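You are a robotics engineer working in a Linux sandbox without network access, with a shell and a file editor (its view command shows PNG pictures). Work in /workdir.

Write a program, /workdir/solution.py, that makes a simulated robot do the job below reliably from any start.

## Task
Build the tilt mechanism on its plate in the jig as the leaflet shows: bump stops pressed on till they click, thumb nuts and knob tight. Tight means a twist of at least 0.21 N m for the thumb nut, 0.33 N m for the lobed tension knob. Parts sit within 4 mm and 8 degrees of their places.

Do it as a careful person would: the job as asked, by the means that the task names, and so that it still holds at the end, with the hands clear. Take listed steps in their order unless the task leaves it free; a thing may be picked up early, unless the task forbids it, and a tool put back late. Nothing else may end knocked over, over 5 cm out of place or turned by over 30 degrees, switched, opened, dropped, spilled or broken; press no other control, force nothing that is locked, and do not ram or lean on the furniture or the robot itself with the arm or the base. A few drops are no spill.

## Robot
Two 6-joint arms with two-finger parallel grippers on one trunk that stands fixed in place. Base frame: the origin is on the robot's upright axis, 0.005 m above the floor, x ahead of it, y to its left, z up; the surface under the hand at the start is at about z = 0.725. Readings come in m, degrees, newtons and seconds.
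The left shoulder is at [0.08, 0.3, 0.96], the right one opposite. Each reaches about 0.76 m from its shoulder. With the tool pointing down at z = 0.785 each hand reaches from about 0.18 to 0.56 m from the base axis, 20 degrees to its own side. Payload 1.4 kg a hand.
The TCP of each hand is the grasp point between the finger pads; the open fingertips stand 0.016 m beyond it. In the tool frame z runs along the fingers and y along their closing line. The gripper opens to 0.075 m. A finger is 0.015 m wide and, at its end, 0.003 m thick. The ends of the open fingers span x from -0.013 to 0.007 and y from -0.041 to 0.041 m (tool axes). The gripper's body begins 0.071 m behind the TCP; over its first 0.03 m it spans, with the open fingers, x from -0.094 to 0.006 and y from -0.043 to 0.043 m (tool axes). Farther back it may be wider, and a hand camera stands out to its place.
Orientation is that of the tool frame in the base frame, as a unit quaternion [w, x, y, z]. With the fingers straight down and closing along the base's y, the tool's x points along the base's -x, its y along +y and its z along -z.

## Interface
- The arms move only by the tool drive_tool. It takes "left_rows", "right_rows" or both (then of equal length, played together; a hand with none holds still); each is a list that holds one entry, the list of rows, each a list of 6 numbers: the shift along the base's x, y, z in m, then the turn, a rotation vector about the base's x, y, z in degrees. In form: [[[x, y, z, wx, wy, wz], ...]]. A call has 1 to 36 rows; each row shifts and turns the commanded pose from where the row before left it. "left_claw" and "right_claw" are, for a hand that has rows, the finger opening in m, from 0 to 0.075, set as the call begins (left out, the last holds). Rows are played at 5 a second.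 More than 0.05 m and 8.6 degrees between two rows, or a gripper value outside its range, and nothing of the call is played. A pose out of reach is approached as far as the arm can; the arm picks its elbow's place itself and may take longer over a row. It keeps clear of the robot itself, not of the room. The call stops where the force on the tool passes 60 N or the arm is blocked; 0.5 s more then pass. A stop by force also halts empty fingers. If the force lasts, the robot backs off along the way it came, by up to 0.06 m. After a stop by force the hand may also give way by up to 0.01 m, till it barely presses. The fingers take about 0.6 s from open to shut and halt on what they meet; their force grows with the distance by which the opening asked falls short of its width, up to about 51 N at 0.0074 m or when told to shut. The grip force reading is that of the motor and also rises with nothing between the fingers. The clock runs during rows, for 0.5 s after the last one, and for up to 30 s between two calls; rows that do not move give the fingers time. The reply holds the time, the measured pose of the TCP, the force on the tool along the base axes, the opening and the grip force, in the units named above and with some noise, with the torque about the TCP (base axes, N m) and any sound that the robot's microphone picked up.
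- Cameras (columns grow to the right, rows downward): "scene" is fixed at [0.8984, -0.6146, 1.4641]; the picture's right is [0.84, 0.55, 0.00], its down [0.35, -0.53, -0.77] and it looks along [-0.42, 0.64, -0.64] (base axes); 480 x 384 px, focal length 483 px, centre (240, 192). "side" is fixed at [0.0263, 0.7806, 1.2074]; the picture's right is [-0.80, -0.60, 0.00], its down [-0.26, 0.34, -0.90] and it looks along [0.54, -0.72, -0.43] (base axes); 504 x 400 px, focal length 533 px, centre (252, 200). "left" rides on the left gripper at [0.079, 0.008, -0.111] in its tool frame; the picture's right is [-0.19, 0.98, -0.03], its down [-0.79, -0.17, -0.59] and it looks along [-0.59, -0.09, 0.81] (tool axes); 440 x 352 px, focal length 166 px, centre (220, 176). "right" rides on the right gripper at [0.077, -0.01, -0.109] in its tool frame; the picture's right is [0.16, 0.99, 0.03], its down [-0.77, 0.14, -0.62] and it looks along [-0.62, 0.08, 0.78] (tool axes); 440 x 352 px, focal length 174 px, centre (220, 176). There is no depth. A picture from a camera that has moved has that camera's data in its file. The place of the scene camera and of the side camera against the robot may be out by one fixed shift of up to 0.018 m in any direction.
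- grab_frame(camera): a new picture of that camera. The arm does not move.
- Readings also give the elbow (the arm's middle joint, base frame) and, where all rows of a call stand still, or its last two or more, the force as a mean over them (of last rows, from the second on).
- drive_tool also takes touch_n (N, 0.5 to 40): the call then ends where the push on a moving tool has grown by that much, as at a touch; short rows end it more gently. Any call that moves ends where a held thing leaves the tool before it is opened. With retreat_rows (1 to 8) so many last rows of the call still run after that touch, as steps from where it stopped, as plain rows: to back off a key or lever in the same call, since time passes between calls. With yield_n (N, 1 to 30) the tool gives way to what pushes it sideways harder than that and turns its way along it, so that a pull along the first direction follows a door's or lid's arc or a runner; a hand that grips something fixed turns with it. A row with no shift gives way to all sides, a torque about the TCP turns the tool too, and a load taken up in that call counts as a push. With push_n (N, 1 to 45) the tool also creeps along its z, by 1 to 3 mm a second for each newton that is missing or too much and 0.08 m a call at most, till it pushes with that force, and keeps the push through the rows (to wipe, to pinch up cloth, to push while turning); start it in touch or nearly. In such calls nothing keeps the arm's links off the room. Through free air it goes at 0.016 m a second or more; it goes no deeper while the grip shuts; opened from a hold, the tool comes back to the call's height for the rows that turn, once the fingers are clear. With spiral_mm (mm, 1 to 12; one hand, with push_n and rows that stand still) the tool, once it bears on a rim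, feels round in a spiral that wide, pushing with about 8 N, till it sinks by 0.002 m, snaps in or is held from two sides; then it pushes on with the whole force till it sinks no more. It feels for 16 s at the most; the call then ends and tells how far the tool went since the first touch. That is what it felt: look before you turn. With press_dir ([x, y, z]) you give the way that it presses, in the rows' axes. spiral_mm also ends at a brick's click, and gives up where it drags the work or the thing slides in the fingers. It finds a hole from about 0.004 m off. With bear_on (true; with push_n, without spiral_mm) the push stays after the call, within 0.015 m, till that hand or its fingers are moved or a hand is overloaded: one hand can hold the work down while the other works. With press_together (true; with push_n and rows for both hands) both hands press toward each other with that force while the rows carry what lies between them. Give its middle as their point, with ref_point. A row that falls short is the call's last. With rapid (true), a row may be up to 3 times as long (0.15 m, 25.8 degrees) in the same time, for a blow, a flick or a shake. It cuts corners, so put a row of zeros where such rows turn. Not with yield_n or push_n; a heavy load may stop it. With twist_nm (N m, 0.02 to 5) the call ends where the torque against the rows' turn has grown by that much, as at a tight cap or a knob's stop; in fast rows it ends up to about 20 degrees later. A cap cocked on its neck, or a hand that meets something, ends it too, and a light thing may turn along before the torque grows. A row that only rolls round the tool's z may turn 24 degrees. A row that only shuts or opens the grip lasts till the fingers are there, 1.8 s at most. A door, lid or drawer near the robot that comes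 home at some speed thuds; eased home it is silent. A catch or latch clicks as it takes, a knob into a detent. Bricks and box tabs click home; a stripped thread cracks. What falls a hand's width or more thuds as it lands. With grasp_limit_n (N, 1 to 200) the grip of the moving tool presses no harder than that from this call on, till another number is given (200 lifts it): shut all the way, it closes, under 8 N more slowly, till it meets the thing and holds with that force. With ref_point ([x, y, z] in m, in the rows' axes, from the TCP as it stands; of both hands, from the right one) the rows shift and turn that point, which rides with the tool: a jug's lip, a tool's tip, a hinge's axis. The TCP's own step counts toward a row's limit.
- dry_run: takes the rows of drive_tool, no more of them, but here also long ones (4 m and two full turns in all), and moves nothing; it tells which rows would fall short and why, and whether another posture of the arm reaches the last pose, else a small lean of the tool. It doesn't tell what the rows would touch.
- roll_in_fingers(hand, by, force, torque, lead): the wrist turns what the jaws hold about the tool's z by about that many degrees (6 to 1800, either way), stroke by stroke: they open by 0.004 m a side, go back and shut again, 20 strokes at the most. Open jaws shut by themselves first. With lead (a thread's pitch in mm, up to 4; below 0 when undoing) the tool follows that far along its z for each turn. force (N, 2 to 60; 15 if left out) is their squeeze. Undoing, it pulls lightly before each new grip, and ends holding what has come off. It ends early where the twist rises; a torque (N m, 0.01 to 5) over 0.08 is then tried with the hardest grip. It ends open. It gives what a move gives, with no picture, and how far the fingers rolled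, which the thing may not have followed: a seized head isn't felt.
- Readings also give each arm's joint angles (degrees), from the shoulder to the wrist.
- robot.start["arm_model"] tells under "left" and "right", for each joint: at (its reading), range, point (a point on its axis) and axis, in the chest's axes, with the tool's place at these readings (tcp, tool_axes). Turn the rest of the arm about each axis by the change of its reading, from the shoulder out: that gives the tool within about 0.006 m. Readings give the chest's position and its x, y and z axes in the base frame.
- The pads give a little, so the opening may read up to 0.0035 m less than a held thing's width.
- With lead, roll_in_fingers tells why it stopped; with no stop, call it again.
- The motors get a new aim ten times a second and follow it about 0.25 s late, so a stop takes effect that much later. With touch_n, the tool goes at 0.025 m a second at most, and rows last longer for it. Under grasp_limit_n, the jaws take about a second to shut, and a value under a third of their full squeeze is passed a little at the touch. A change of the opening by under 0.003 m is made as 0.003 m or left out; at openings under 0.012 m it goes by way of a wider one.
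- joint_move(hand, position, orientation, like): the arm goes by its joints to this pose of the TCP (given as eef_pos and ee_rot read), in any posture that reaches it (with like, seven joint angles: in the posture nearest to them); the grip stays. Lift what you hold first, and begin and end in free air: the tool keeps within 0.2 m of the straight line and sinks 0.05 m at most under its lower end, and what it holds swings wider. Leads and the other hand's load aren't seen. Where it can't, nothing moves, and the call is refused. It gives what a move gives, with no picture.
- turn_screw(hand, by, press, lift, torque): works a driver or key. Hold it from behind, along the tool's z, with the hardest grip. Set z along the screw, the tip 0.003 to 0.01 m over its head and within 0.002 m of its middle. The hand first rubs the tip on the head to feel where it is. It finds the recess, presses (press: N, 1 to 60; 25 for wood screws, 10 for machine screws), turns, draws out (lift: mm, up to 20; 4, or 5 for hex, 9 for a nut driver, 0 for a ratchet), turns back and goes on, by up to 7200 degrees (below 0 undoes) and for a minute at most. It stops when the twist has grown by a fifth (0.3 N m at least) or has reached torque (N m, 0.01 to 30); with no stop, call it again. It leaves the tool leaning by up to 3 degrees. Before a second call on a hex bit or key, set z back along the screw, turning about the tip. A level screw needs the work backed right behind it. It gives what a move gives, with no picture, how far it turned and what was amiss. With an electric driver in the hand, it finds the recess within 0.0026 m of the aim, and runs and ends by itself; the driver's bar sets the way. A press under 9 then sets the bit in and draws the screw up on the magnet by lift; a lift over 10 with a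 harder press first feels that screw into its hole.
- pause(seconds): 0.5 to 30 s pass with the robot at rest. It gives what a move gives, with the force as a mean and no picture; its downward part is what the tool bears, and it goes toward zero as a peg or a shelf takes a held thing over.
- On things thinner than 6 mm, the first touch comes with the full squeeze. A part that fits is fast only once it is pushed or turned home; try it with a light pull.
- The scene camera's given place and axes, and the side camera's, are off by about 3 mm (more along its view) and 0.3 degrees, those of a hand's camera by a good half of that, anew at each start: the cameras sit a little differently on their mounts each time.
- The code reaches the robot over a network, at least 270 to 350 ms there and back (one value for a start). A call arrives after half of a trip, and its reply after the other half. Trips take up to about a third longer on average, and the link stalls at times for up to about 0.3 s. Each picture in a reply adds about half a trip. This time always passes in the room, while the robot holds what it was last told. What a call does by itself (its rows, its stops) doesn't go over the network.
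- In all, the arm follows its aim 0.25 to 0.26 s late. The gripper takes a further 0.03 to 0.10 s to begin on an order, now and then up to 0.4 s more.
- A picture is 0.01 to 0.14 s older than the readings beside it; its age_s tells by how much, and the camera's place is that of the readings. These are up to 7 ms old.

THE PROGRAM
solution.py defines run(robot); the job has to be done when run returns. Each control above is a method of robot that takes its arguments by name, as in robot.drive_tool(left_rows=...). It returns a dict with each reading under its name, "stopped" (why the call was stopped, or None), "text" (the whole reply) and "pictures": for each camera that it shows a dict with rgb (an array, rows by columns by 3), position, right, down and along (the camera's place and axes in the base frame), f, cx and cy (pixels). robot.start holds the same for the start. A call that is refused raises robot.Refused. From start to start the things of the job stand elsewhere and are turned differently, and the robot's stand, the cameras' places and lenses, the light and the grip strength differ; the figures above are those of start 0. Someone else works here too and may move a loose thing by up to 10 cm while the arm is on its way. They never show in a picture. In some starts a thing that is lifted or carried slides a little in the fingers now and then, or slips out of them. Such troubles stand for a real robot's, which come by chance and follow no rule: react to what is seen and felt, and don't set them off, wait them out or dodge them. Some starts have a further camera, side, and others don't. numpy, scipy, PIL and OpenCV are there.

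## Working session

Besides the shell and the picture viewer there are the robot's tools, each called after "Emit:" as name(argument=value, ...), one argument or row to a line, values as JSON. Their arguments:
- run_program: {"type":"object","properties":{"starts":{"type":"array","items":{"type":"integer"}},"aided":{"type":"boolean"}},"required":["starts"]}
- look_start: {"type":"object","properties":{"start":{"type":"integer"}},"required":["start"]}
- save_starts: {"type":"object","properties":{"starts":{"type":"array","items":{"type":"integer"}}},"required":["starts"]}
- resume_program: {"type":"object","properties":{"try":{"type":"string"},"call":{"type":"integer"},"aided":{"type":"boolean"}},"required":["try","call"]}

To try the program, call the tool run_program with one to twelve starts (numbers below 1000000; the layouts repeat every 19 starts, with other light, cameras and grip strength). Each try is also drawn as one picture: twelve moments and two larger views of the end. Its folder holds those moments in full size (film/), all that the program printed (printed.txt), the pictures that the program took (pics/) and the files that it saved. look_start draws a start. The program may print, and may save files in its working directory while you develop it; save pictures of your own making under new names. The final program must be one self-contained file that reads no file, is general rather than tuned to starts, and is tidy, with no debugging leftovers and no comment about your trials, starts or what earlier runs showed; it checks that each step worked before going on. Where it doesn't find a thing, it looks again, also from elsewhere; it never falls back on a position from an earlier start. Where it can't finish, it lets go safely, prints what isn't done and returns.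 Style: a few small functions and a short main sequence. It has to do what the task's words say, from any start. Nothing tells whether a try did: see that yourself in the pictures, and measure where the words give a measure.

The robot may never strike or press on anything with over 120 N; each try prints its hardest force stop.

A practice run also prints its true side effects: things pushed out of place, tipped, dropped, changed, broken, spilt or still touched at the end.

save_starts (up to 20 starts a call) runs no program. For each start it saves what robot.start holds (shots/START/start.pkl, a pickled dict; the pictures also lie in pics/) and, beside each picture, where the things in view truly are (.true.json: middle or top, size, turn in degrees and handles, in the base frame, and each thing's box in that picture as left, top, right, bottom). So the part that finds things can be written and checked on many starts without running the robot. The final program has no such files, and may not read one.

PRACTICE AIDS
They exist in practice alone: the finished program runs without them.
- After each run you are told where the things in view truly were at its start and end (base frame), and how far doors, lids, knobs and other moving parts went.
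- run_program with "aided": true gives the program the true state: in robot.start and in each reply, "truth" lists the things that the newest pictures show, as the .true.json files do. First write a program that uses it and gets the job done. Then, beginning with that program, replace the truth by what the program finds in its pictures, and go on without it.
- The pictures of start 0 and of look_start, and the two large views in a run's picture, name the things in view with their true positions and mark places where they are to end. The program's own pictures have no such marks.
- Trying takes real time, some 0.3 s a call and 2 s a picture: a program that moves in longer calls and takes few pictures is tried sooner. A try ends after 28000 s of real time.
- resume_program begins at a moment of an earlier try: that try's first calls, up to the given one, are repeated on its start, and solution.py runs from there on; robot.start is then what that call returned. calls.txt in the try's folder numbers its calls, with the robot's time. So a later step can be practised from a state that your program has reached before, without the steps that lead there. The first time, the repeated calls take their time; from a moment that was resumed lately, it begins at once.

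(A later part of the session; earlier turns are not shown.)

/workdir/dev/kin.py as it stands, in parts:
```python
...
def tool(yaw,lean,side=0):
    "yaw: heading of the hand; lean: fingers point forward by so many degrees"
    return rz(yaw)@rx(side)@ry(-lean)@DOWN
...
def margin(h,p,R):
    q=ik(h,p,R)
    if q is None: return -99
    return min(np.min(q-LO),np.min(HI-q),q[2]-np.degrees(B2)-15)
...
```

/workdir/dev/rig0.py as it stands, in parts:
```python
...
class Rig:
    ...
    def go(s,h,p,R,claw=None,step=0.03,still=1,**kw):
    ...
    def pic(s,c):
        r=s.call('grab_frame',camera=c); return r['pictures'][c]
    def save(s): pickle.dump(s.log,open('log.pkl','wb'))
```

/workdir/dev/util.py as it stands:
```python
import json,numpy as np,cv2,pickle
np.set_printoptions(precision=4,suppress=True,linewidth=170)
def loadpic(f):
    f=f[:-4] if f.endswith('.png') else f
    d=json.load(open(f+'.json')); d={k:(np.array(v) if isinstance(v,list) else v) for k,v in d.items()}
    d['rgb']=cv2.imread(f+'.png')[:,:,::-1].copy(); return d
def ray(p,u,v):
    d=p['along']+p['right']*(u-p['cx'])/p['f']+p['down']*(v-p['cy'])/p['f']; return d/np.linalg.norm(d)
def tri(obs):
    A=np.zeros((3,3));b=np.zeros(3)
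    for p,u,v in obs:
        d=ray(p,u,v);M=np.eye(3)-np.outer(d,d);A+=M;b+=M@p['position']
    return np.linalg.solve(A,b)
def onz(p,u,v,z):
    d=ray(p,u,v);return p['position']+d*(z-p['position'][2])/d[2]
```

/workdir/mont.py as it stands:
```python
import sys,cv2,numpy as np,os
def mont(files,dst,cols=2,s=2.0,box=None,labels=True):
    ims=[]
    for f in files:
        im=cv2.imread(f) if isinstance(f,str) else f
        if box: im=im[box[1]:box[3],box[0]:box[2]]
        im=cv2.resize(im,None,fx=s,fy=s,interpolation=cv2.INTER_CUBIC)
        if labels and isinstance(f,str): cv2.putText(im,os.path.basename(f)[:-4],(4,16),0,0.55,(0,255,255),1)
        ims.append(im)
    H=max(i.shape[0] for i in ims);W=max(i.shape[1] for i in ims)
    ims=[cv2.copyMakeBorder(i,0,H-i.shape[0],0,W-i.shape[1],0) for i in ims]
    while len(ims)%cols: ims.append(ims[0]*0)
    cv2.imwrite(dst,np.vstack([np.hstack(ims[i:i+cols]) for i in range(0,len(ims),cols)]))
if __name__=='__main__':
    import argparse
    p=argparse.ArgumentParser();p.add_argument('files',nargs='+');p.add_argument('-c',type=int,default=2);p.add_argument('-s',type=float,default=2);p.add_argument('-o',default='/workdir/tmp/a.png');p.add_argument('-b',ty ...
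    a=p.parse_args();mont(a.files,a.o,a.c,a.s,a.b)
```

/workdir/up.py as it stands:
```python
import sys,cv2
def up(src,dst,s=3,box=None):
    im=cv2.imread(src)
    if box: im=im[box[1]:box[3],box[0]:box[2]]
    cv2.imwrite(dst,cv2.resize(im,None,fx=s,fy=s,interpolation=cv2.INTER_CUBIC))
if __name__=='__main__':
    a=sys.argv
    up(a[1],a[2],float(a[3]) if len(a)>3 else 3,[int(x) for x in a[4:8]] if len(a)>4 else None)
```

View /workdir/leaflet.png

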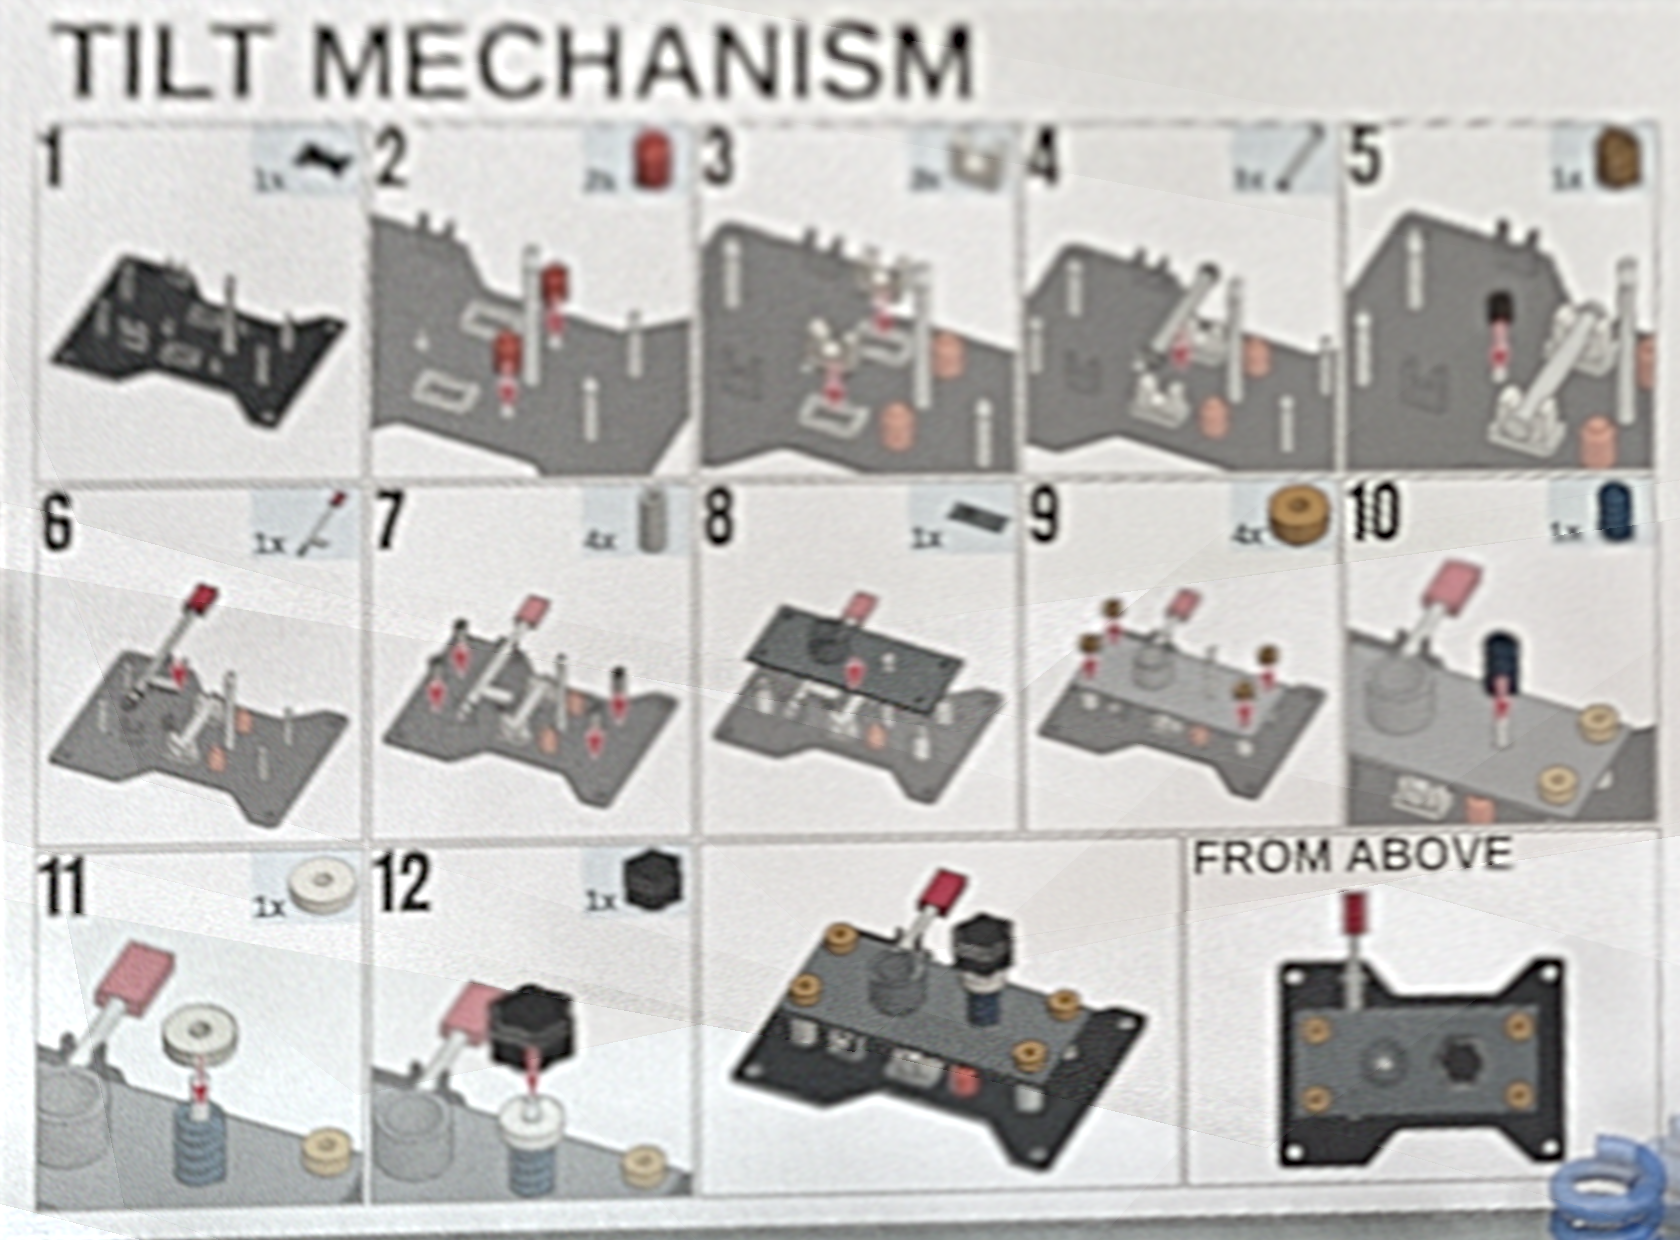

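```bash
cd /workdir; which gcc cc g++ clang; pip list 2>/dev/null | head -30
cat > solution.py <<'E'
import sys; sys.path.insert(0,'/workdir/dev')
from rig0 import *
def run(robot):
    g=Rig(robot); t0=time.time()
    tr={t['name']:t for t in robot.start['truth']}
    y0=tr['pivot pin']['centre'][1]-0.295
    def view(h,p,dy=0,lo=0):
        s=1 if h=='left' else -1
        yaw=np.degrees(np.arctan2(p[1]-0.3*s,p[0]-0.06))+dy
        for lean in range(lo,46,2):
            if margin(h,p,tool(yaw,lean))>4: break
        else: return
        g.go(h,p,tool(yaw,lean)); g.pic(h)
    g.go('right',[0.3,-0.45,0.95],tool(-30,5))
    for p,dy,lo in [([0.40,y0+0.35,0.92],0,0),([0.5,y0+0.35,0.92],0,0),([0.58,y0+0.38,0.82],0,0),([0.52,y0+0.38,0.80],50,0),([0.52,y0+0.32,0.80],-50,0),([0.64,y0+0.25,0.82],0,0),([0.54,y0+0.22,0.81],0,0),([0.46,y0+0.2,0.80],0,0),([0.45,y0+0.1,0.82],0,0),([0.55,y0+0.1,0.9],0,0),([0.56,y0+0.0,0.88],0,0),([0.54,y0+0.0,0.88],45,0),([0.54,y0+0.02,0.88],-45,0),([0.56,y0+0.06,0.82],0,0),([0.6,y0+0.06,0.84],20,0),([0.44,y0,0.92],0,0)]:
        view('left',p,dy,lo)
    g.go('left',[0.3,0.45,0.95],tool(30,5))
    g.pic('scene')
    if 'side' in robot.start['pictures']: g.pic('side')
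    for p,dy,lo in [([0.36,y0-0.35,0.92],0,0),([0.5,y0-0.35,0.92],0,0),([0.6,y0-0.3,0.84],0,0),([0.66,y0-0.22,0.84],0,0),([0.54,y0-0.25,0.84],50,0),([0.45,y0-0.2,0.81],0,0),([0.55,y0-0.1,0.9],0,0),([0.56,y0+0.0,0.88],0,0),([0.54,y0-0.02,0.88],45,0),([0.54,y0-0.02,0.88],-45,0),([0.56,y0-0.09,0.84],0,0),([0.44,y0,0.92],0,0)]:
        view('right',p,dy,lo)
    g.save(); print('real',time.time()-t0)
E
```

```text
which: no gcc in (/usr/local/sbin:/usr/local/bin:/usr/sbin:/usr/bin:/sbin:/bin)
which: no cc in (/usr/local/sbin:/usr/local/bin:/usr/sbin:/usr/bin:/sbin:/bin)
which: no g++ in (/usr/local/sbin:/usr/local/bin:/usr/sbin:/usr/bin:/sbin:/bin)
which: no clang in (/usr/local/sbin:/usr/local/bin:/usr/sbin:/usr/bin:/sbin:/bin)
```

Emit:
run_program(
  starts=[0,3,7,9,13,16],
  aided=true,
)

```text
start 0: the program ran to its end; ended at 87 s after 60 calls; force stops 0; side effects: none; picture: runs/005_start0/film.png
truly, at the start (base frame, m): saddle bush middle [0.404, 0.287, 0.736], turned 99.0 degrees; saddle bush middle [0.613, 0.298, 0.748], turned 118.0 degrees; pivot pin middle [0.484, 0.367, 0.756], turned -86.0 degrees; small spring middle [0.414, 0.116, 0.733], turned 56.0 degrees; height lever rod middle [0.547, 0.428, 0.756], turned -86.0 degrees; spacer sleeve middle [0.539, 0.275, 0.752], turned 7.0 degrees; spacer sleeve middle [0.512, 0.227, 0.752], turned 34.0 degrees; spacer sleeve middle [0.614, 0.24, 0.752], turned 105.0 degrees; spacer sleeve middle [0.662, 0.148, 0.752], turned 53.0 degrees; mechanism cover middle [0.562, -0.205, 0.764], turned 79.0 degrees; tension spring middle [0.713, -0.093, 0.757], turned 16.0 degrees; thrust disc middle [0.65, -0.146, 0.747], turned -86.0 degrees; bump stop middle [0.483, 0.219, 0.745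], turned -157.0 degrees; bump stop middle [0.431, 0.075, 0.745], turned -132.0 degrees; thumb nut middle [0.431, -0.151, 0.732], turned -64.0 degrees; thumb nut middle [0.444, -0.073, 0.744], turned 139.0 degrees
truly, at the end (base frame, m): saddle bush middle [0.404, 0.287, 0.736], turned 99.0 degrees; saddle bush middle [0.613, 0.298, 0.748], turned 118.0 degrees; pivot pin middle [0.484, 0.367, 0.756], turned -86.0 degrees; small spring middle [0.414, 0.116, 0.733], turned 56.0 degrees; height lever rod middle [0.547, 0.428, 0.756], turned -86.0 degrees; spacer sleeve middle [0.539, 0.275, 0.752], turned 7.0 degrees; spacer sleeve middle [0.512, 0.227, 0.752], turned 34.0 degrees; spacer sleeve middle [0.614, 0.24, 0.752], turned 105.0 degrees; spacer sleeve middle [0.662, 0.148, 0.752], turned 53.0 degrees; mechanism cover middle [0.562, -0.205, 0.764], turned 79.0 degrees; tension spring middle [0.713, -0.093, 0.757], turned 16.0 degrees; thrust disc middle [0.65, -0.146, 0.747], turned -86.0 degrees; bump stop middle [0.48, 0.217, 0.745], turned -150.0 degrees; bump stop middle [0.417, 0.065, 0.733], turned 179.0 degrees; thumb nut middle [0.431, -0.151, 0.732], turned -64.0 degrees; thumb nut middle [0.444, -0.073, 0.744], turned 139.0 degrees
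4.0, 0.7, -0.9] None []
go left [0.52  0.392 0.8  ] m23 err [-0.9  2.1 -0.1] [-0.4  0.3  0.5] F [3.6, 0.6, -0.2] None []
go left [0.64  0.322 0.82 ] m10 err [ 1.1 -1.6  3.3] [ 0.  -0.2 -0.3] F [1.3, 0.2, 0.6] None []
go left [0.54  0.292 0.81 ] m10 err [-0.3  2.2 -1.2] [ 0.4 -0.1  0.4] F [1.4, 0.7, 0.0] None []
go left [0.46  0.272 0.8  ] m35 err [ 0.3  0.8 -0.7] [-0.1  0.6 -0.1] F [2.7, 0.3, 0.5] None []
go left [0.45  0.172 0.82 ] m30 err [-0.6 -2.3  3.2] [-0.4 -0.8 -0. ] F [-2.5, 1.4, 1.1] None []
go left [0.55  0.172 0.9  ] m8 err [ 0.8  0.6 -0.1] [ 0.2 -0.  -0.3] F [-4.0, 0.7, -1.1] None []
go left [0.56  0.072 0.88 ] m8 err [-0.3 -0.6 -0.5] [-0.   0.3  0. ] F [-6.7, 2.5, -1.6] None []
go left [0.54  0.072 0.88 ] m11 err [0.6 1.  0.9] [-0.1 -0.2 -0.1] F [-2.4, 1.4, -0.4] None []
go left [0.54  0.092 0.88 ] m6 err [ 0.6 -0.7  0.4] [ 0.2 -0.2  0.1] F [-9.2, 3.2, -1.5] None []
go left [0.56  0.132 0.82 ] m11 err [-0.2 -2.2  0.2] [-0.2 -0.2 -0.2] F [-13.4, 4.8, -0.5] None []
go left [0.6   0.132 0.84 ] m9 err [-0.6  3.   0.6] [-0.2  0.3 -0.1] F [-3.0, 0.0, 0.3] None []
go left [0.44  0.072 0.92 ] m4 err [ 2.8 -1.3 -5.6] [ 0.1 -0.3  0.6] F [-2.5, 1.2, -0.6] None []
go left [0.3  0.45 0.95] m23 err [-1.5 -0.8  2.3] [ 0.3 -0.  -0.5] F [-1.0, -0.9, -0.8] None []
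go right [ 0.36  -0.278  0.92 ] m23 err [0.5 0.7 1. ] [-0.1 -0.2 -0.3] F [-3.2, -0.1, -0.8] None []
go right [ 0.5   -0.278  0.92 ] m5 err [0.9 2.3 1.3] [ 0.1 -0.4  0. ] F [-4.5, -0.3, -1.2] None []
go right [ 0.6   -0.228  0.84 ] m6 err [-1.1 -3.8 -2. ] [ 0.1  0.7 -0.3] F [11.5, 0.8, -0.1] None []
go right [ 0.66  -0.148  0.84 ] m11 err [1.3 1.3 5.9] [ 0.3 -0.5  0.2] F [-13.1, -2.4, 0.5] None []
go right [ 0.54  -0.178  0.84 ] m5 err [-0.8 -0.4 -6.2] [-0.4  0.3 -0.2] F [-1.5, -0.5, -0.3] None []
go right [ 0.45  -0.128  0.81 ] m28 err [-0.7 -2.  -3.2] [-0.2  0.2  0.3] F [2.4, 0.3, -0.2] None []
go right [ 0.55  -0.028  0.9  ] m8 err [-0.1  0.5  3.2] [ 0.3 -0.6 -0.1] F [-1.9, -2.3, -0.1] None []
go right [0.56  0.072 0.88 ] m5 err [ 0.2 -1.8  4.2] [-0.2  0.3 -0.2] F [-2.8, -1.2, 0.2] None []
go right [0.54  0.052 0.88 ] m9 err [-0.2  4.1 -2.5] [ 0.2 -0.3  0. ] F [0.7, 0.2, -0.2] None []
go right [0.54  0.052 0.88 ] m9 err [ 1.4 -1.1  1.7] [0.1 0.  0.2] F [-3.0, -2.8, -1.5] None []
go right [ 0.56  -0.018  0.84 ] m12 err [-2.5 -0.1 -1.8] [ 0.2 -0.1 -0.1] F [1.5, 1.3, -0.9] None []
go right [0.44  0.072 0.92 ] m10 err [ 1.5  2.2 -1.5] [ 0.  -0.2  0.3] F [-3.5, -3.2, -0.9] None []
real 80.99899363517761

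start 3: the program ran to its end; ended at 86 s after 60 calls; force stops 0; side effects: none; picture: runs/005_start3/film.png
truly, at the start (base frame, m): saddle bush middle [0.481, 0.227, 0.746], turned -160.0 degrees; saddle bush middle [0.403, 0.153, 0.746], turned 166.0 degrees; pivot pin middle [0.481, 0.326, 0.753], turned 88.0 degrees; small spring middle [0.683, 0.346, 0.742], turned -148.0 degrees; height lever rod middle [0.549, 0.381, 0.753], turned -92.0 degrees; spacer sleeve middle [0.672, 0.288, 0.749], turned 96.0 degrees; spacer sleeve middle [0.553, 0.236, 0.749], turned 38.0 degrees; spacer sleeve middle [0.638, 0.173, 0.749], turned -70.0 degrees; spacer sleeve middle [0.634, 0.082, 0.749], turned -102.0 degrees; mechanism cover middle [0.508, -0.223, 0.761], turned 88.0 degrees; tension spring middle [0.67, -0.126, 0.754], turned 106.0 degrees; thrust disc middle [0.594, -0.196, 0.745], turned -92.0 degrees; bump stop middle [0.377, 0.197, 0.733], turned -169.0 degrees; bump stop middle [0.422, 0.261, 0.743], turned 134.0 degrees; thumb nut middle [0.4, 0.004, 0.741], turned 102.0 degrees; thumb nut middle [0.38, -0.127, 0.729], turned -12.0 degrees
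truly, at the end (base frame, m): saddle bush middle [0.481, 0.227, 0.746], turned -160.0 degrees; saddle bush middle [0.403, 0.153, 0.746], turned 166.0 degrees; pivot pin middle [0.481, 0.326, 0.753], turned 88.0 degrees; small spring middle [0.683, 0.346, 0.742], turned -148.0 degrees; height lever rod middle [0.549, 0.381, 0.753], turned -92.0 degrees; spacer sleeve middle [0.672, 0.288, 0.749], turned 96.0 degrees; spacer sleeve middle [0.553, 0.236, 0.749], turned 38.0 degrees; spacer sleeve middle [0.638, 0.173, 0.749], turned -70.0 degrees; spacer sleeve middle [0.634, 0.082, 0.749], turned -102.0 degrees; mechanism cover middle [0.508, -0.223, 0.761], turned 88.0 degrees; tension spring middle [0.67, -0.126, 0.754], turned 106.0 degrees; thrust disc middle [0.594, -0.196, 0.745], turned -92.0 degrees; bump stop middle [0.377, 0.197, 0.733], turned -169.0 degrees; bump stop middle [0.422, 0.261, 0.743], turned 134.0 degrees; thumb nut middle [0.4, 0.004, 0.741], turned 102.0 degrees; thumb nut middle [0.38, -0.127, 0.729], turned -12.0 degrees
  0.4 -0.2] F [5.1, 2.5, -0.5] None []
go left [0.52  0.351 0.8  ] m24 err [-0.4  1.6  0.1] [-0.1  0.6  0.5] F [8.4, 0.0, -1.9] None []
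go left [0.64  0.281 0.82 ] m11 err [-0.7  1.   2.7] [-0.1 -0.4 -0.4] F [-3.3, 0.0, 0.8] None []
go left [0.54  0.251 0.81 ] m7 err [ 1.2  0.4 -0.1] [0.2 0.  0.1] F [-4.9, 0.7, -1.1] None []
go left [0.46  0.231 0.8  ] m34 err [-2.2  0.6 -3.3] [0.3 0.4 0. ] F [3.4, 0.6, -0.2] None []
go left [0.45  0.131 0.82 ] m27 err [ 2.1 -0.6  3.1] [-0.3 -0.5  0.2] F [-3.9, 1.7, 0.0] None []
go left [0.55  0.131 0.9  ] m5 err [-1.2 -2.4  1.6] [-0.1 -0.1 -0.4] F [-4.3, 1.9, -0.3] None []
go left [0.56  0.031 0.88 ] m8 err [ 1.9 -0.2 -1.1] [0.1 0.1 0.2] F [-5.6, 3.0, -1.6] None []
go left [0.54  0.031 0.88 ] m10 err [0.  0.6 0.5] [-0.1  0.2 -0.1] F [-3.1, 3.1, -0.3] None []
go left [0.54  0.051 0.88 ] m7 err [-0.2 -0.8  2.7] [ 0.1 -0.7  0.4] F [-4.0, 0.0, -0.3] None []
go left [0.56  0.091 0.82 ] m5 err [ 0.7 -0.7  0.2] [-0.7 -0.  -0.5] F [1.7, -0.8, -0.1] None []
go left [0.6   0.091 0.84 ] m12 err [-3.3  2.  -6.3] [0.3 0.9 0.2] F [-0.6, 0.0, -0.2] None []
go left [0.44  0.031 0.92 ] m5 err [4.1 0.2 1.4] [-0.5 -0.4  0.3] F [9.6, -6.2, 1.5] None []
go left [0.3  0.45 0.95] m23 err [-4.6 -0.1  0.6] [ 0.5 -0.1  0.1] F [-0.3, -0.7, 0.2] None []
go right [ 0.36  -0.319  0.92 ] m24 err [-1.2  0.1  0.5] [ 0.2 -0.4 -0.2] F [-2.9, 0.2, -0.3] None []
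go right [ 0.5   -0.319  0.92 ] m5 err [-0.7 -3.   4. ] [-0.1 -0.4 -0. ] F [-4.7, -0.4, -1.2] None []
go right [ 0.6   -0.269  0.84 ] m11 err [-0.9  4.4  1.2] [0.1 0.3 0.2] F [-0.8, -0.1, 0.9] None []
go right [ 0.66  -0.189  0.84 ] m11 err [ 1.  -5.5 -1.8] [-0.2  0.  -0.4] F [-4.1, -1.3, 0.0] None []
go right [ 0.54  -0.219  0.84 ] m9 err [ 0.3  3.3 -8.2] [ 0.1  0.9 -0.1] F [0.6, 0.1, -0.4] None []
go right [ 0.45  -0.169  0.81 ] m31 err [ 0.2 -1.3  3.5] [-0.6  0.   0.3] F [3.4, 0.3, -1.0] None []
go right [ 0.55  -0.069  0.9  ] m9 err [-0.3 -1.6  3.7] [ 0.2 -0.6 -0.2] F [-4.2, -2.8, -0.4] None []
go right [0.56  0.031 0.88 ] m11 err [-0.3  1.1  1.7] [-0.2  0.2  0. ] F [3.3, 2.7, 1.0] None []
go right [0.54  0.011 0.88 ] m7 err [ 1.9  2.5 -1.6] [ 0.1 -0.3  0.1] F [-3.8, -1.3, -1.2] None []
go right [0.54  0.011 0.88 ] m7 err [-0.6 -1.7 -0.8] [0.8 0.  0.2] F [-2.3, -2.4, -0.4] None []
go right [ 0.56  -0.059  0.84 ] m5 err [0.6 3.3 0.7] [-0.2 -0.9 -0.1] F [-1.7, -0.3, -0.2] None []
go right [0.44  0.031 0.92 ] m11 err [-0.6 -2.3 -4.6] [-0.4  0.9  0.1] F [1.9, 0.5, 1.0] None []
real 75.98317170143127

start 7: the program ran to its end; ended at 77 s after 52 calls; force stops 0; side effects: none; picture: runs/005_start7/film.png
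truly, at the start (base frame, m): saddle bush middle [0.395, -0.236, 0.743], turned 43.0 degrees; saddle bush middle [0.371, -0.007, 0.731], turned -42.0 degrees; pivot pin middle [0.485, 0.171, 0.75], turned -96.0 degrees; height lever rod middle [0.554, 0.218, 0.75], turned -96.0 degrees; spacer sleeve middle [0.65, 0.147, 0.746], turned -159.0 degrees; spacer sleeve middle [0.47, 0.063, 0.746], turned -50.0 degrees; spacer sleeve middle [0.669, -0.139, 0.735], turned -154.0 degrees; spacer sleeve middle [0.685, 0.038, 0.735], turned 178.0 degrees; mechanism cover middle [0.46, -0.37, 0.755], turned -34.0 degrees; tension spring middle [0.655, -0.007, 0.751], turned 105.0 degrees; thrust disc middle [0.555, -0.336, 0.742], turned -96.0 degrees; bump stop middle [0.389, 0.074, 0.732], turned 177.0 degrees; bump stop middle [0.659, 0.192, 0.74], turned 131.0 degrees; thumb nut middle [0.358, -0.142, 0.727], turned -123.0 degrees; thumb nut middle [0.351, -0.202, 0.727], turned -32.0 degrees; thumb nut middle [0.211, -0.4, 0.727], turned 1.0 degrees
truly, at the end (base frame, m): saddle bush middle [0.395, -0.236, 0.743], turned 43.0 degrees; saddle bush middle [0.371, -0.007, 0.731], turned -42.0 degrees; pivot pin middle [0.485, 0.171, 0.75], turned -96.0 degrees; height lever rod middle [0.554, 0.218, 0.75], turned -96.0 degrees; spacer sleeve middle [0.65, 0.147, 0.746], turned -159.0 degrees; spacer sleeve middle [0.47, 0.063, 0.746], turned -50.0 degrees; spacer sleeve middle [0.669, -0.139, 0.735], turned -154.0 degrees; spacer sleeve middle [0.685, 0.038, 0.735], turned 178.0 degrees; mechanism cover middle [0.46, -0.37, 0.755], turned -34.0 degrees; tension spring middle [0.655, -0.007, 0.751], turned 105.0 degrees; thrust disc middle [0.555, -0.336, 0.742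], turned -96.0 degrees; bump stop middle [0.389, 0.074, 0.732], turned 177.0 degrees; bump stop middle [0.659, 0.192, 0.74], turned 131.0 degrees; thumb nut middle [0.358, -0.142, 0.727], turned -123.0 degrees; thumb nut middle [0.351, -0.202, 0.727], turned -32.0 degrees; thumb nut middle [0.211, -0.4, 0.727], turned 1.0 degrees
o left [0.4   0.226 0.92 ] m19 err [-1.5  0.   0.8] [-0.4 -0.1 -0.1] F [-3.1, 1.1, -1.0] None []
go left [0.5   0.226 0.92 ] m8 err [-0.2 -0.7  1.4] [0.3 0.1 0. ] F [-4.2, 0.7, -0.9] None []
go left [0.58  0.256 0.82 ] m8 err [ 0.7  0.7 -2.4] [-0.1  0.4  0.2] F [11.8, -0.7, -1.0] None []
go left [0.52  0.256 0.8  ] m25 err [ 0.6 -0.4 -1.8] [ 0.2  0.1 -0.4] F [7.9, -0.6, -0.7] None []
go left [0.52  0.196 0.8  ] m22 err [ 0.5  1.1 -1.4] [-0.2  0.1  0.5] F [3.4, -0.9, -1.0] None []
go left [0.64  0.126 0.82 ] m11 err [ 0.9 -0.3  4.5] [-0.1  0.1 -0.4] F [1.4, 0.4, -0.1] None []
go left [0.54  0.096 0.81 ] m11 err [-1.1 -0.7 -1.9] [ 0.3 -0.4  0.1] F [-11.2, 4.8, -0.9] None []
go left [0.46  0.076 0.8  ] m21 err [ 0.3 -0.   0.9] [ 0.1 -0.  -0. ] F [9.0, -4.6, -0.3] None []
go left [ 0.45  -0.024  0.82 ] m6 err [ 0.  -1.4  0.7] [-0.3  0.  -0. ] F [10.7, -7.9, -0.1] None []
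go left [ 0.55  -0.024  0.9  ] m8 err [-0.2  1.3 -1.5] [0.2 0.5 0.1] F [11.6, -7.8, 1.2] None []
go left [ 0.56  -0.064  0.82 ] m6 err [-0.3  2.1  1.6] [-0.  -0.1  0.3] F [-2.1, 1.7, -0.2] None []
go left [ 0.44  -0.124  0.92 ] m10 err [ 1.1 -1.8 -2.8] [ 0.2 -0.1 -0.5] F [-2.3, 2.9, -0.7] None []
go left [0.3  0.45 0.95] m23 err [-2.4  0.1  2.5] [ 0.2 -0.3  0.8] F [-4.7, -3.0, -1.8] None []
go right [ 0.36  -0.474  0.92 ] m19 err [ 2.  -0.8  0.3] [ 0.1 -0.3 -0. ] F [-3.8, 0.7, -1.0] None []
go right [ 0.5   -0.474  0.92 ] m7 err [ 0.6  0.7 -1.6] [-0.1  0.1 -0. ] F [-7.8, 2.6, -0.8] None []
go right [ 0.6   -0.424  0.84 ] m6 err [-0.9 -0.1  3.3] [ 0.  -0.2 -0. ] F [-5.1, 0.8, -0.6] None []
go right [ 0.66  -0.344  0.84 ] m11 err [ 0.2 -0.3  2.1] [0.1 0.1 0.2] F [-4.7, 1.8, -0.2] None []
go right [ 0.54  -0.374  0.84 ] m10 err [ 0.8  0.1 -4.2] [-0.1  0.2 -0.1] F [-9.7, 1.2, -1.0] None []
go right [ 0.45  -0.324  0.81 ] m35 err [-1.5 -0.6 -2.6] [0.1 0.6 0.3] F [6.3, -0.5, -2.2] None []
go right [ 0.55  -0.224  0.9  ] m10 err [-0.5  0.2  2.1] [-0.  -0.6 -0.3] F [-6.8, -0.5, -1.7] None []
go right [ 0.56  -0.124  0.88 ] m10 err [1.7 1.8 1.1] [ 0.1 -0.2  0.1] F [12.7, 4.3, 1.6] None []
go right [ 0.54  -0.144  0.88 ] m6 err [-0.6 -0.9 -2.2] [-0.4  0.   0. ] F [4.6, 1.0, 0.2] None []
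go right [ 0.54  -0.144  0.88 ] m6 err [0.  1.7 2.5] [ 0.3 -0.2  0.2] F [-1.7, -0.6, -1.7] None []
go right [ 0.56  -0.214  0.84 ] m9 err [ 0.3 -0.9 -0.5] [-0.5 -0.5 -0.4] F [-2.6, -1.1, -0.9] None []
go right [ 0.44  -0.124  0.92 ] m7 err [-1.3 -0.8 -3.7] [-0.1  0.7  0.1] F [4.0, 1.4, 0.3] None []
real 67.9325704574585

start 9: the program ran to its end; ended at 91 s after 60 calls; force stops 0; side effects: none; picture: runs/005_start9/film.png
truly, at the start (base frame, m): saddle bush middle [0.396, -0.041, 0.746], turned -54.0 degrees; saddle bush middle [0.505, 0.116, 0.757], turned -83.0 degrees; pivot pin middle [0.468, 0.236, 0.764], turned -86.0 degrees; small spring middle [0.414, 0.147, 0.754], turned -17.0 degrees; height lever rod middle [0.526, 0.294, 0.764], turned -86.0 degrees; spacer sleeve middle [0.593, 0.25, 0.761], turned 2.0 degrees; spacer sleeve middle [0.647, 0.262, 0.761], turned 169.0 degrees; spacer sleeve middle [0.719, -0.082, 0.742], turned -86.0 degrees; spacer sleeve middle [0.659, 0.157, 0.761], turned -41.0 degrees; mechanism cover middle [0.528, -0.285, 0.772], turned 100.0 degrees; tension spring middle [0.68, -0.017, 0.765], turned -156.0 degrees; thrust disc middle [0.626, -0.245, 0.756], turned -86.0 degrees; bump stop middle [0.503, 0.158, 0.754], turned 160.0 degrees; bump stop middle [0.557, 0.243, 0.754], turned 129.0 degrees; thumb nut middle [0.389, 0.02, 0.742], turned -5.0 degrees; thumb nut middle [0.405, -0.172, 0.742], turned -144.0 degrees
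truly, at the end (base frame, m): saddle bush middle [0.396, -0.041, 0.746], turned -54.0 degrees; saddle bush middle [0.505, 0.116, 0.757], turned -83.0 degrees; pivot pin middle [0.468, 0.236, 0.764], turned -86.0 degrees; small spring middle [0.414, 0.147, 0.754], turned -17.0 degrees; height lever rod middle [0.526, 0.294, 0.764], turned -86.0 degrees; spacer sleeve middle [0.593, 0.25, 0.761], turned 2.0 degrees; spacer sleeve middle [0.647, 0.262, 0.761], turned 169.0 degrees; spacer sleeve middle [0.719, -0.082, 0.742], turned -86.0 degrees; spacer sleeve middle [0.659, 0.157, 0.761], turned -41.0 degrees; mechanism cover middle [0.528, -0.285, 0.772], turned 100.0 degrees; tension spring middle [0.68, -0.017, 0.765], turned -156.0 degrees; thrust disc middle [0.626, -0.245, 0.756], turned -86.0 degrees; bump stop middle [0.503, 0.158, 0.754], turned 111.0 degrees; bump stop middle [0.557, 0.243, 0.754], turned -175.0 degrees; thumb nut middle [0.389, 0.02, 0.742], turned -5.0 degrees; thumb nut middle [0.405, -0.172, 0.742], turned -144.0 degrees
 left [0.52  0.261 0.8  ] m25 err [-1.   1.4  2.6] [-0.3  0.4  0.6] F [-9.6, 1.2, -0.1] None []
go left [0.64  0.191 0.82 ] m9 err [1.9 1.6 5. ] [ 0.2 -0.4 -0.2] F [-4.1, 1.2, -1.1] None []
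go left [0.54  0.161 0.81 ] m7 err [-0.9  0.3 -5.8] [ 0.1  0.1 -0.2] F [-6.1, 1.9, -0.6] None []
go left [0.46  0.141 0.8  ] m29 err [-1.5 -0.3 -0.7] [0.3 0.3 0.1] F [1.4, -0.5, -1.2] None []
go left [0.45  0.041 0.82 ] m12 err [ 4.4 -3.1  8.6] [-0.7 -0.9  0.1] F [1.2, -0.6, 1.2] None []
go left [0.55  0.041 0.9  ] m5 err [-4.5  0.7 -8.3] [ 0.6  0.8 -0.2] F [7.8, -4.8, 1.5] None []
go left [ 0.56  -0.059  0.88 ] m13 err [2.4 1.9 4.4] [-0.1  0.1  0.3] F [-2.6, 2.0, 0.6] None []
go left [ 0.54  -0.059  0.88 ] m4 err [-0.9  0.2  0. ] [-0.3 -0.3 -0.3] F [-3.0, 1.8, -0.1] None []
go left [ 0.54  -0.039  0.88 ] m10 err [-1.1 -1.9  1.2] [ 0.2 -0.3  0.2] F [-2.2, 1.1, -0.9] None []
go left [0.56  0.001 0.82 ] m8 err [ 2.2  2.1 -2.3] [-0.  -0.3 -0.3] F [11.5, -6.8, -1.1] None []
go left [0.6   0.001 0.84 ] m6 err [-0.8 -2.5 -0.7] [-0.2  0.   0.1] F [10.9, -7.1, -0.7] None []
go left [ 0.44  -0.059  0.92 ] m10 err [-2.6  1.8  0.9] [0.4 0.1 0.2] F [-8.6, 7.4, -2.4] None []
go left [0.3  0.45 0.95] m23 err [ 4.6 -1.8 -0.7] [-0.1 -0.2 -0.5] F [2.8, 1.5, 1.1] None []
go right [ 0.36  -0.409  0.92 ] m22 err [ 0.5  0.6 -1.5] [ 0.1 -0.6 -0.2] F [-1.6, 0.1, -1.0] None []
go right [ 0.5   -0.409  0.92 ] m5 err [ 4.2 -1.4  2. ] [ 0.  -1.  -0.5] F [-4.2, 1.4, -0.5] None []
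go right [ 0.6   -0.359  0.84 ] m8 err [-6.4 -1.1 -0.5] [-0.3  1.4  0.4] F [-2.5, -0.7, 0.8] None []
go right [ 0.66  -0.279  0.84 ] m12 err [ 2.2 -0.4 -0.3] [ 0.1 -0.   0.2] F [1.4, -0.2, 0.6] None []
go right [ 0.54  -0.309  0.84 ] m10 err [-0.5  1.6 -6.6] [-0.   0.6 -0.3] F [3.0, -0.3, -0.2] None []
go right [ 0.45  -0.259  0.81 ] m35 err [-2.8 -1.1  2.8] [-0.1  0.3  0.7] F [-0.8, -0.3, -0.9] None []
go right [ 0.55  -0.159  0.9  ] m4 err [3.6 0.4 2.9] [-0.  -1.1 -0.7] F [-3.3, -1.8, -0.5] None []
go right [ 0.56  -0.059  0.88 ] m11 err [-1.4  1.2 -1.1] [-0.2  0.4  0.1] F [-2.9, -1.5, -0.7] None []
go right [ 0.54  -0.079  0.88 ] m7 err [-0.1  1.7  1.7] [-0.1 -0.4 -0.1] F [-5.4, -2.4, -0.3] None []
go right [ 0.54  -0.079  0.88 ] m7 err [ 1.3 -1.7  0. ] [ 0.7 -0.3  0.2] F [-9.6, -5.5, -1.8] None []
go right [ 0.56  -0.149  0.84 ] m12 err [-0.1  2.1  1.5] [-0.2 -0.4 -0.2] F [-1.2, -0.2, 0.1] None []
go right [ 0.44  -0.059  0.92 ] m6 err [-0.6 -0.2 -5.1] [0.  0.4 0. ] F [-2.2, -1.4, -0.5] None []
real 79.12184691429138

start 13: the program ran to its end; ended at 84 s after 56 calls; force stops 0; side effects: none; picture: runs/005_start13/film.png
truly, at the start (base frame, m): saddle bush middle [0.484, 0.063, 0.749], turned -3.0 degrees; saddle bush middle [0.435, 0.019, 0.749], turned 89.0 degrees; pivot pin middle [0.493, 0.195, 0.756], turned -89.0 degrees; small spring middle [0.642, 0.174, 0.745], turned 32.0 degrees; height lever rod middle [0.557, 0.252, 0.756], turned -89.0 degrees; spacer sleeve middle [0.499, 0.092, 0.753], turned -164.0 degrees; spacer sleeve middle [0.425, -0.026, 0.753], turned 52.0 degrees; spacer sleeve middle [0.704, -0.069, 0.753], turned 116.0 degrees; spacer sleeve middle [0.727, -0.125, 0.733], turned -70.0 degrees;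 mechanism cover middle [0.553, -0.32, 0.764], turned 98.0 degrees; tension spring middle [0.624, 0.12, 0.757], turned -122.0 degrees; thrust disc middle [0.629, -0.313, 0.748], turned -112.0 degrees; bump stop middle [0.421, 0.092, 0.746], turned -166.0 degrees; bump stop middle [0.553, 0.075, 0.746], turned -147.0 degrees; thumb nut middle [0.632, -0.404, 0.744], turned -94.0 degrees; thumb nut middle [0.449, -0.293, 0.744], turned -124.0 degrees
truly, at the end (base frame, m): saddle bush middle [0.484, 0.063, 0.749], turned -3.0 degrees; saddle bush middle [0.435, 0.019, 0.749], turned 89.0 degrees; pivot pin middle [0.493, 0.195, 0.756], turned -89.0 degrees; small spring middle [0.642, 0.174, 0.745], turned 32.0 degrees; height lever rod middle [0.557, 0.252, 0.756], turned -89.0 degrees; spacer sleeve middle [0.499, 0.092, 0.753], turned -164.0 degrees; spacer sleeve middle [0.425, -0.026, 0.753], turned 52.0 degrees; spacer sleeve middle [0.704, -0.069, 0.753], turned 116.0 degrees; spacer sleeve middle [0.727, -0.125, 0.733], turned -70.0 degrees; mechanism cover middle [0.553, -0.32, 0.764], turned 98.0 degrees; tension spring middle [0.624, 0.12, 0.757], turned -122.0 degrees; thrust disc middle [0.629, -0.313, 0.748], turned -112.0 degrees; bump stop middle [0.421, 0.092, 0.746], turned -166.0 degrees; bump stop middle [0.553, 0.075, 0.746], turned -147.0 degrees; thumb nut middle [0.632, -0.404, 0.744], turned -94.0 degrees; thumb nut middle [0.449, -0.293, 0.744], turned -124.0 degrees
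 0.92] m4 err [ 0.7 -2.4  2.6] [-0.  -0.3 -0.2] F [2.7, -1.3, 2.4] None []
go left [0.58 0.28 0.82] m10 err [-3.1  1.2 -3.9] [0.1 0.5 0.1] F [12.9, -0.8, -1.3] None []
go left [0.52 0.28 0.8 ] m25 err [ 0.2  1.2 -2.7] [ 0.1  0.2 -0.2] F [1.5, -1.1, -0.5] None []
go left [0.52 0.22 0.8 ] m23 err [1.4 1.8 1.6] [0.1 0.4 0.6] F [-0.6, -0.2, 0.7] None []
go left [0.64 0.15 0.82] m9 err [ 0.9 -0.5  0. ] [ 0.2 -0.3 -0.3] F [-5.5, 1.4, 0.1] None []
go left [0.54 0.12 0.81] m11 err [-0.9  0.8  1.8] [ 0.2 -0.2 -0. ] F [4.0, -0.6, -0.6] None []
go left [0.46 0.1  0.8 ] m25 err [ 0.7  0.2 -0.9] [-0.3  0.2  0.2] F [2.8, -0.8, -0.1] None []
go left [0.45 0.   0.82] m12 err [-1.5 -0.2  4. ] [-0.1 -0.3 -0.2] F [-2.4, 1.7, -1.1] None []
go left [0.55 0.   0.9 ] m12 err [-2.2 -1.7 -4.9] [ 0.2  0.3 -0.2] F [1.2, -0.8, -0.4] None []
go left [ 0.56 -0.1   0.88] m5 err [ 2.5 -0.7  3.9] [-0.2  0.   0.3] F [-3.8, 4.4, -0.4] None []
go left [ 0.56 -0.04  0.82] m12 err [ 1.5 -0.7  0.6] [-0.4 -0.6 -0.2] F [-1.0, 0.7, 0.5] None []
go left [ 0.6  -0.04  0.84] m9 err [-0.5  3.  -2.1] [-0.   0.8 -0. ] F [-2.5, 2.2, -0.4] None []
go left [ 0.44 -0.1   0.92] m9 err [-1.7  0.1 -3.4] [ 0.5 -0.1  0.2] F [-0.4, 1.5, -2.2] None []
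go left [0.3  0.45 0.95] m23 err [ 0.5 -3.8  2.3] [ 0.1 -0.5 -0.1] F [-4.8, -3.4, -2.4] None []
go right [ 0.36 -0.45  0.92] m21 err [0.2 2.2 1. ] [-0.1 -0.4 -0. ] F [-3.8, 0.7, -1.0] None []
go right [ 0.5  -0.45  0.92] m5 err [-0.4 -1.5  0. ] [ 0.2  0.  -0.2] F [-13.0, 3.8, -3.7] None []
go right [ 0.6  -0.4   0.84] m11 err [ 1.4 -0.7  0.2] [-0.2  0.1 -0. ] F [-15.0, 2.7, -1.2] None []
go right [ 0.66 -0.32  0.84] m12 err [-0.1 -0.7 -0.2] [-0.   0.1 -0. ] F [-0.4, 0.3, 0.1] None []
go right [ 0.54 -0.35  0.84] m7 err [ 0.2  0.1 -1. ] [ 0.  -0.1 -0.1] F [11.1, 0.3, 0.0] None []
go right [ 0.45 -0.3   0.81] m35 err [-1.7  0.9 -2.5] [0.3 0.6 0.5] F [-5.0, -0.6, -0.2] None []
go right [ 0.55 -0.2   0.9 ] m6 err [ 3.  -1.4  4.6] [ 0.2 -0.7 -0.4] F [-4.6, -1.0, -0.6] None []
go right [ 0.56 -0.1   0.88] m10 err [0.  2.5 0. ] [-0.2 -0.1 -0.1] F [-0.4, 0.6, 0.5] None []
go right [ 0.54 -0.12  0.88] m4 err [-1.5 -0.3 -1.9] [-0.6 -0.1 -0. ] F [-2.0, -0.9, -0.6] None []
go right [ 0.54 -0.12  0.88] m4 err [ 0.  -0.1 -3.8] [ 0.1 -0.1  0.4] F [7.2, 3.9, 1.3] None []
go right [ 0.56 -0.19  0.84] m4 err [-1.5 -0.2  1.8] [-0.2 -0.1 -0.3] F [4.7, 1.0, 0.2] None []
go right [ 0.44 -0.1   0.92] m4 err [ 2.1  1.9 -0.1] [0.3 0.2 0. ] F [-1.2, -1.3, -1.5] None []
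real 72.89933156967163

start 16: the program ran to its end; ended at 78 s after 54 calls; force stops 0; side effects: none; picture: runs/005_start16/film.png
truly, at the start (base frame, m): saddle bush middle [0.652, 0.227, 0.749], turned -58.0 degrees; saddle bush middle [0.384, -0.057, 0.733], turned -119.0 degrees; pivot pin middle [0.474, 0.178, 0.756], turned -90.0 degrees; small spring middle [0.553, 0.143, 0.745], turned 47.0 degrees; height lever rod middle [0.537, 0.233, 0.756], turned -90.0 degrees; spacer sleeve middle [0.615, 0.135, 0.752], turned -15.0 degrees; spacer sleeve middle [0.401, 0.033, 0.752], turned -104.0 degrees; spacer sleeve middle [0.675, -0.196, 0.752], turned 38.0 degrees; spacer sleeve middle [0.705, -0.088, 0.733], turned -105.0 degrees; mechanism cover middle [0.523, -0.338, 0.764], turned 97.0 degrees; tension spring middle [0.659, -0.239, 0.757], turned 142.0 degrees; thrust disc middle [0.596, -0.32, 0.748], turned -90.0 degrees; bump stop middle [0.428, 0.053, 0.746], turned 124.0 degrees; bump stop middle [0.447, 0.14, 0.746], turned 167.0 degrees; thumb nut middle [0.385, -0.235, 0.733], turned 45.0 degrees; thumb nut middle [0.404, -0.292, 0.744], turned 157.0 degrees
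truly, at the end (base frame, m): saddle bush middle [0.652, 0.227, 0.749], turned -58.0 degrees; saddle bush middle [0.384, -0.057, 0.733], turned -119.0 degrees; pivot pin middle [0.474, 0.178, 0.756], turned -90.0 degrees; small spring middle [0.553, 0.143, 0.745], turned 47.0 degrees; height lever rod middle [0.537, 0.233, 0.756], turned -90.0 degrees; spacer sleeve middle [0.615, 0.135, 0.752], turned -15.0 degrees; spacer sleeve middle [0.401, 0.033, 0.752], turned -104.0 degrees; spacer sleeve middle [0.675, -0.196, 0.752], turned 38.0 degrees; spacer sleeve middle [0.705, -0.088, 0.733], turned -105.0 degrees; mechanism cover middle [0.523, -0.338, 0.764], turned 97.0 degrees; tension spring middle [0.659, -0.239, 0.757], turned 142.0 degrees; thrust disc middle [0.596, -0.32, 0.748], turned -90.0 degrees; bump stop middle [0.428, 0.053, 0.746], turned 124.0 degrees; bump stop middle [0.447, 0.14, 0.746], turned 167.0 degrees; thumb nut middle [0.385, -0.235, 0.733], turned 45.0 degrees; thumb nut middle [0.404, -0.292, 0.744], turned 157.0 degrees
eft [0.5   0.233 0.92 ] m8 err [-0.7 -1.3  0.4] [-0.  -0.   0.1] F [-4.8, 0.9, -1.3] None []
go left [0.58  0.263 0.82 ] m9 err [ 0.2 -0.1  1.4] [0.2 0.5 0.3] F [-1.6, 0.5, -0.2] None []
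go left [0.52  0.263 0.8  ] m25 err [-0.3  0.4 -4.7] [ 0.1  0.3 -0.4] F [11.7, 0.0, -2.6] None []
go left [0.52  0.203 0.8  ] m22 err [-0.1  1.7 -0.6] [-0.1  0.2  1.1] F [2.5, -0.6, -0.5] None []
go left [0.64  0.133 0.82 ] m13 err [ 1.2 -0.1  4.1] [ 0.1 -0.3 -0.4] F [6.1, -2.1, 0.0] None []
go left [0.54  0.103 0.81 ] m13 err [ 0.3  0.4 -0.4] [ 0.  -0.2 -0.1] F [1.3, -0.6, 0.7] None []
go left [0.46  0.083 0.8  ] m22 err [ 0.2 -0.9 -3.3] [ 0.2  0.4 -0.1] F [3.9, -1.6, 0.0] None []
go left [ 0.45  -0.017  0.82 ] m10 err [ 0.3 -1.   5. ] [-0.3 -0.2  0.2] F [2.7, -2.1, 0.7] None []
go left [ 0.55  -0.017  0.9  ] m12 err [-3.3  0.7 -6.1] [ 0.6  0.5 -0.2] F [0.8, -0.9, -0.2] None []
go left [ 0.56  -0.057  0.82 ] m11 err [ 0.7 -0.5  5.6] [-0.4 -0.7  0.3] F [-10.8, 8.6, 0.0] None []
go left [ 0.6   -0.057  0.84 ] m7 err [1.1 1.1 1.2] [-0.2 -0.  -0.5] F [-3.4, 3.2, 0.3] None []
go left [ 0.44  -0.117  0.92 ] m5 err [ 1.8 -1.2  1.7] [-0.5 -0.6  0.8] F [-1.2, 0.7, 0.1] None []
go left [0.3  0.45 0.95] m23 err [-2.  -0.4 -4. ] [-0.8  0.4 -0.4] F [-2.2, -1.2, -0.5] None []
go right [ 0.36  -0.467  0.92 ] m20 err [ 0.8 -1.6  0.2] [ 0.1 -0.1 -0.3] F [-3.3, 0.7, -0.4] None []
go right [ 0.5   -0.467  0.92 ] m9 err [-0.4 -0.9  1.4] [0.3 0.2 0. ] F [-5.3, 1.5, -1.8] None []
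go right [ 0.6   -0.417  0.84 ] m8 err [ 1.5 -0.2  1.7] [-0.3 -0.6  0.1] F [-4.8, 0.9, -0.8] None []
go right [ 0.66  -0.337  0.84 ] m12 err [-1.5  1.2 -2.5] [-0.1  0.6 -0.2] F [-4.1, 0.4, -0.6] None []
go right [ 0.54  -0.367  0.84 ] m5 err [ 0.5 -0.3 -2.2] [ 0.2  0.2 -0.1] F [12.3, -1.8, -0.7] None []
go right [ 0.45  -0.317  0.81 ] m35 err [-0.1  0.3 -1.3] [-0.2  0.2  0.1] F [1.6, -1.2, -0.1] None []
go right [ 0.55  -0.217  0.9  ] m9 err [ 1.8 -0.4  3.7] [ 0.3 -0.4 -0. ] F [-13.9, -2.8, -3.0] None []
go right [ 0.56  -0.117  0.88 ] m7 err [-0.3  0.4  0. ] [-0.  -0.1 -0. ] F [-3.5, -1.4, -1.1] None []
go right [ 0.54  -0.137  0.88 ] m10 err [-1.   0.3 -3.1] [-0.5  0.   0.2] F [-7.3, -1.9, -1.9] None []
go right [ 0.54  -0.137  0.88 ] m10 err [0.5 1.7 0. ] [ 0.  -0.   0.3] F [9.9, 4.0, 0.1] None []
go right [ 0.56  -0.207  0.84 ] m8 err [ 0.3 -0.1  1.3] [-0.1 -0.5 -0.2] F [0.0, 0.8, 0.6] None []
go right [ 0.44  -0.117  0.92 ] m7 err [ 0.4 -1.7 -3.8] [-0.2  0.5 -0.2] F [2.0, 0.5, 0.5] None []
real 71.16654086112976
```

```bash
cd /workdir; ls runs; tail -qn1 runs/*/printed.txt | grep real; for d in runs/00[5-9]* runs/010*; do stat -c '%n %y' $d/solution.py $d/log.pkl; done
```

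```text
002_start7
003_start0
004_start0
005_start0
005_start13
005_start16
005_start3
005_start7
005_start9
real 80.99899363517761
real 72.89933156967163
real 71.16654086112976
real 75.98317170143127
real 67.9325704574585
real 79.12184691429138
runs/005_start0/solution.py 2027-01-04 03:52:56.345812980 +0000
runs/005_start0/log.pkl 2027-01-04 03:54:17.901812402 +0000
runs/005_start13/solution.py 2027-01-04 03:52:36.734118560 +0000
runs/005_start13/log.pkl 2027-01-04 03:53:50.209571240 +0000
runs/005_start16/solution.py 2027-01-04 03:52:28.695846244 +0000
runs/005_start16/log.pkl 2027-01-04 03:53:40.371088196 +0000
runs/005_start3/solution.py 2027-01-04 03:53:00.259358574 +0000
runs/005_start3/log.pkl 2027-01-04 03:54:16.897507057 +0000
runs/005_start7/solution.py 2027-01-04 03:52:16.449817557 +0000
runs/005_start7/log.pkl 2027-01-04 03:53:25.009571163 +0000
runs/005_start9/solution.py 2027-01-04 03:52:35.748212187 +0000
runs/005_start9/log.pkl 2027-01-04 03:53:55.435855067 +0000stat: cannot statx 'runs/010*/solution.py': No such file or directory
stat: cannot statx 'runs/010*/log.pkl': No such file or directory
```

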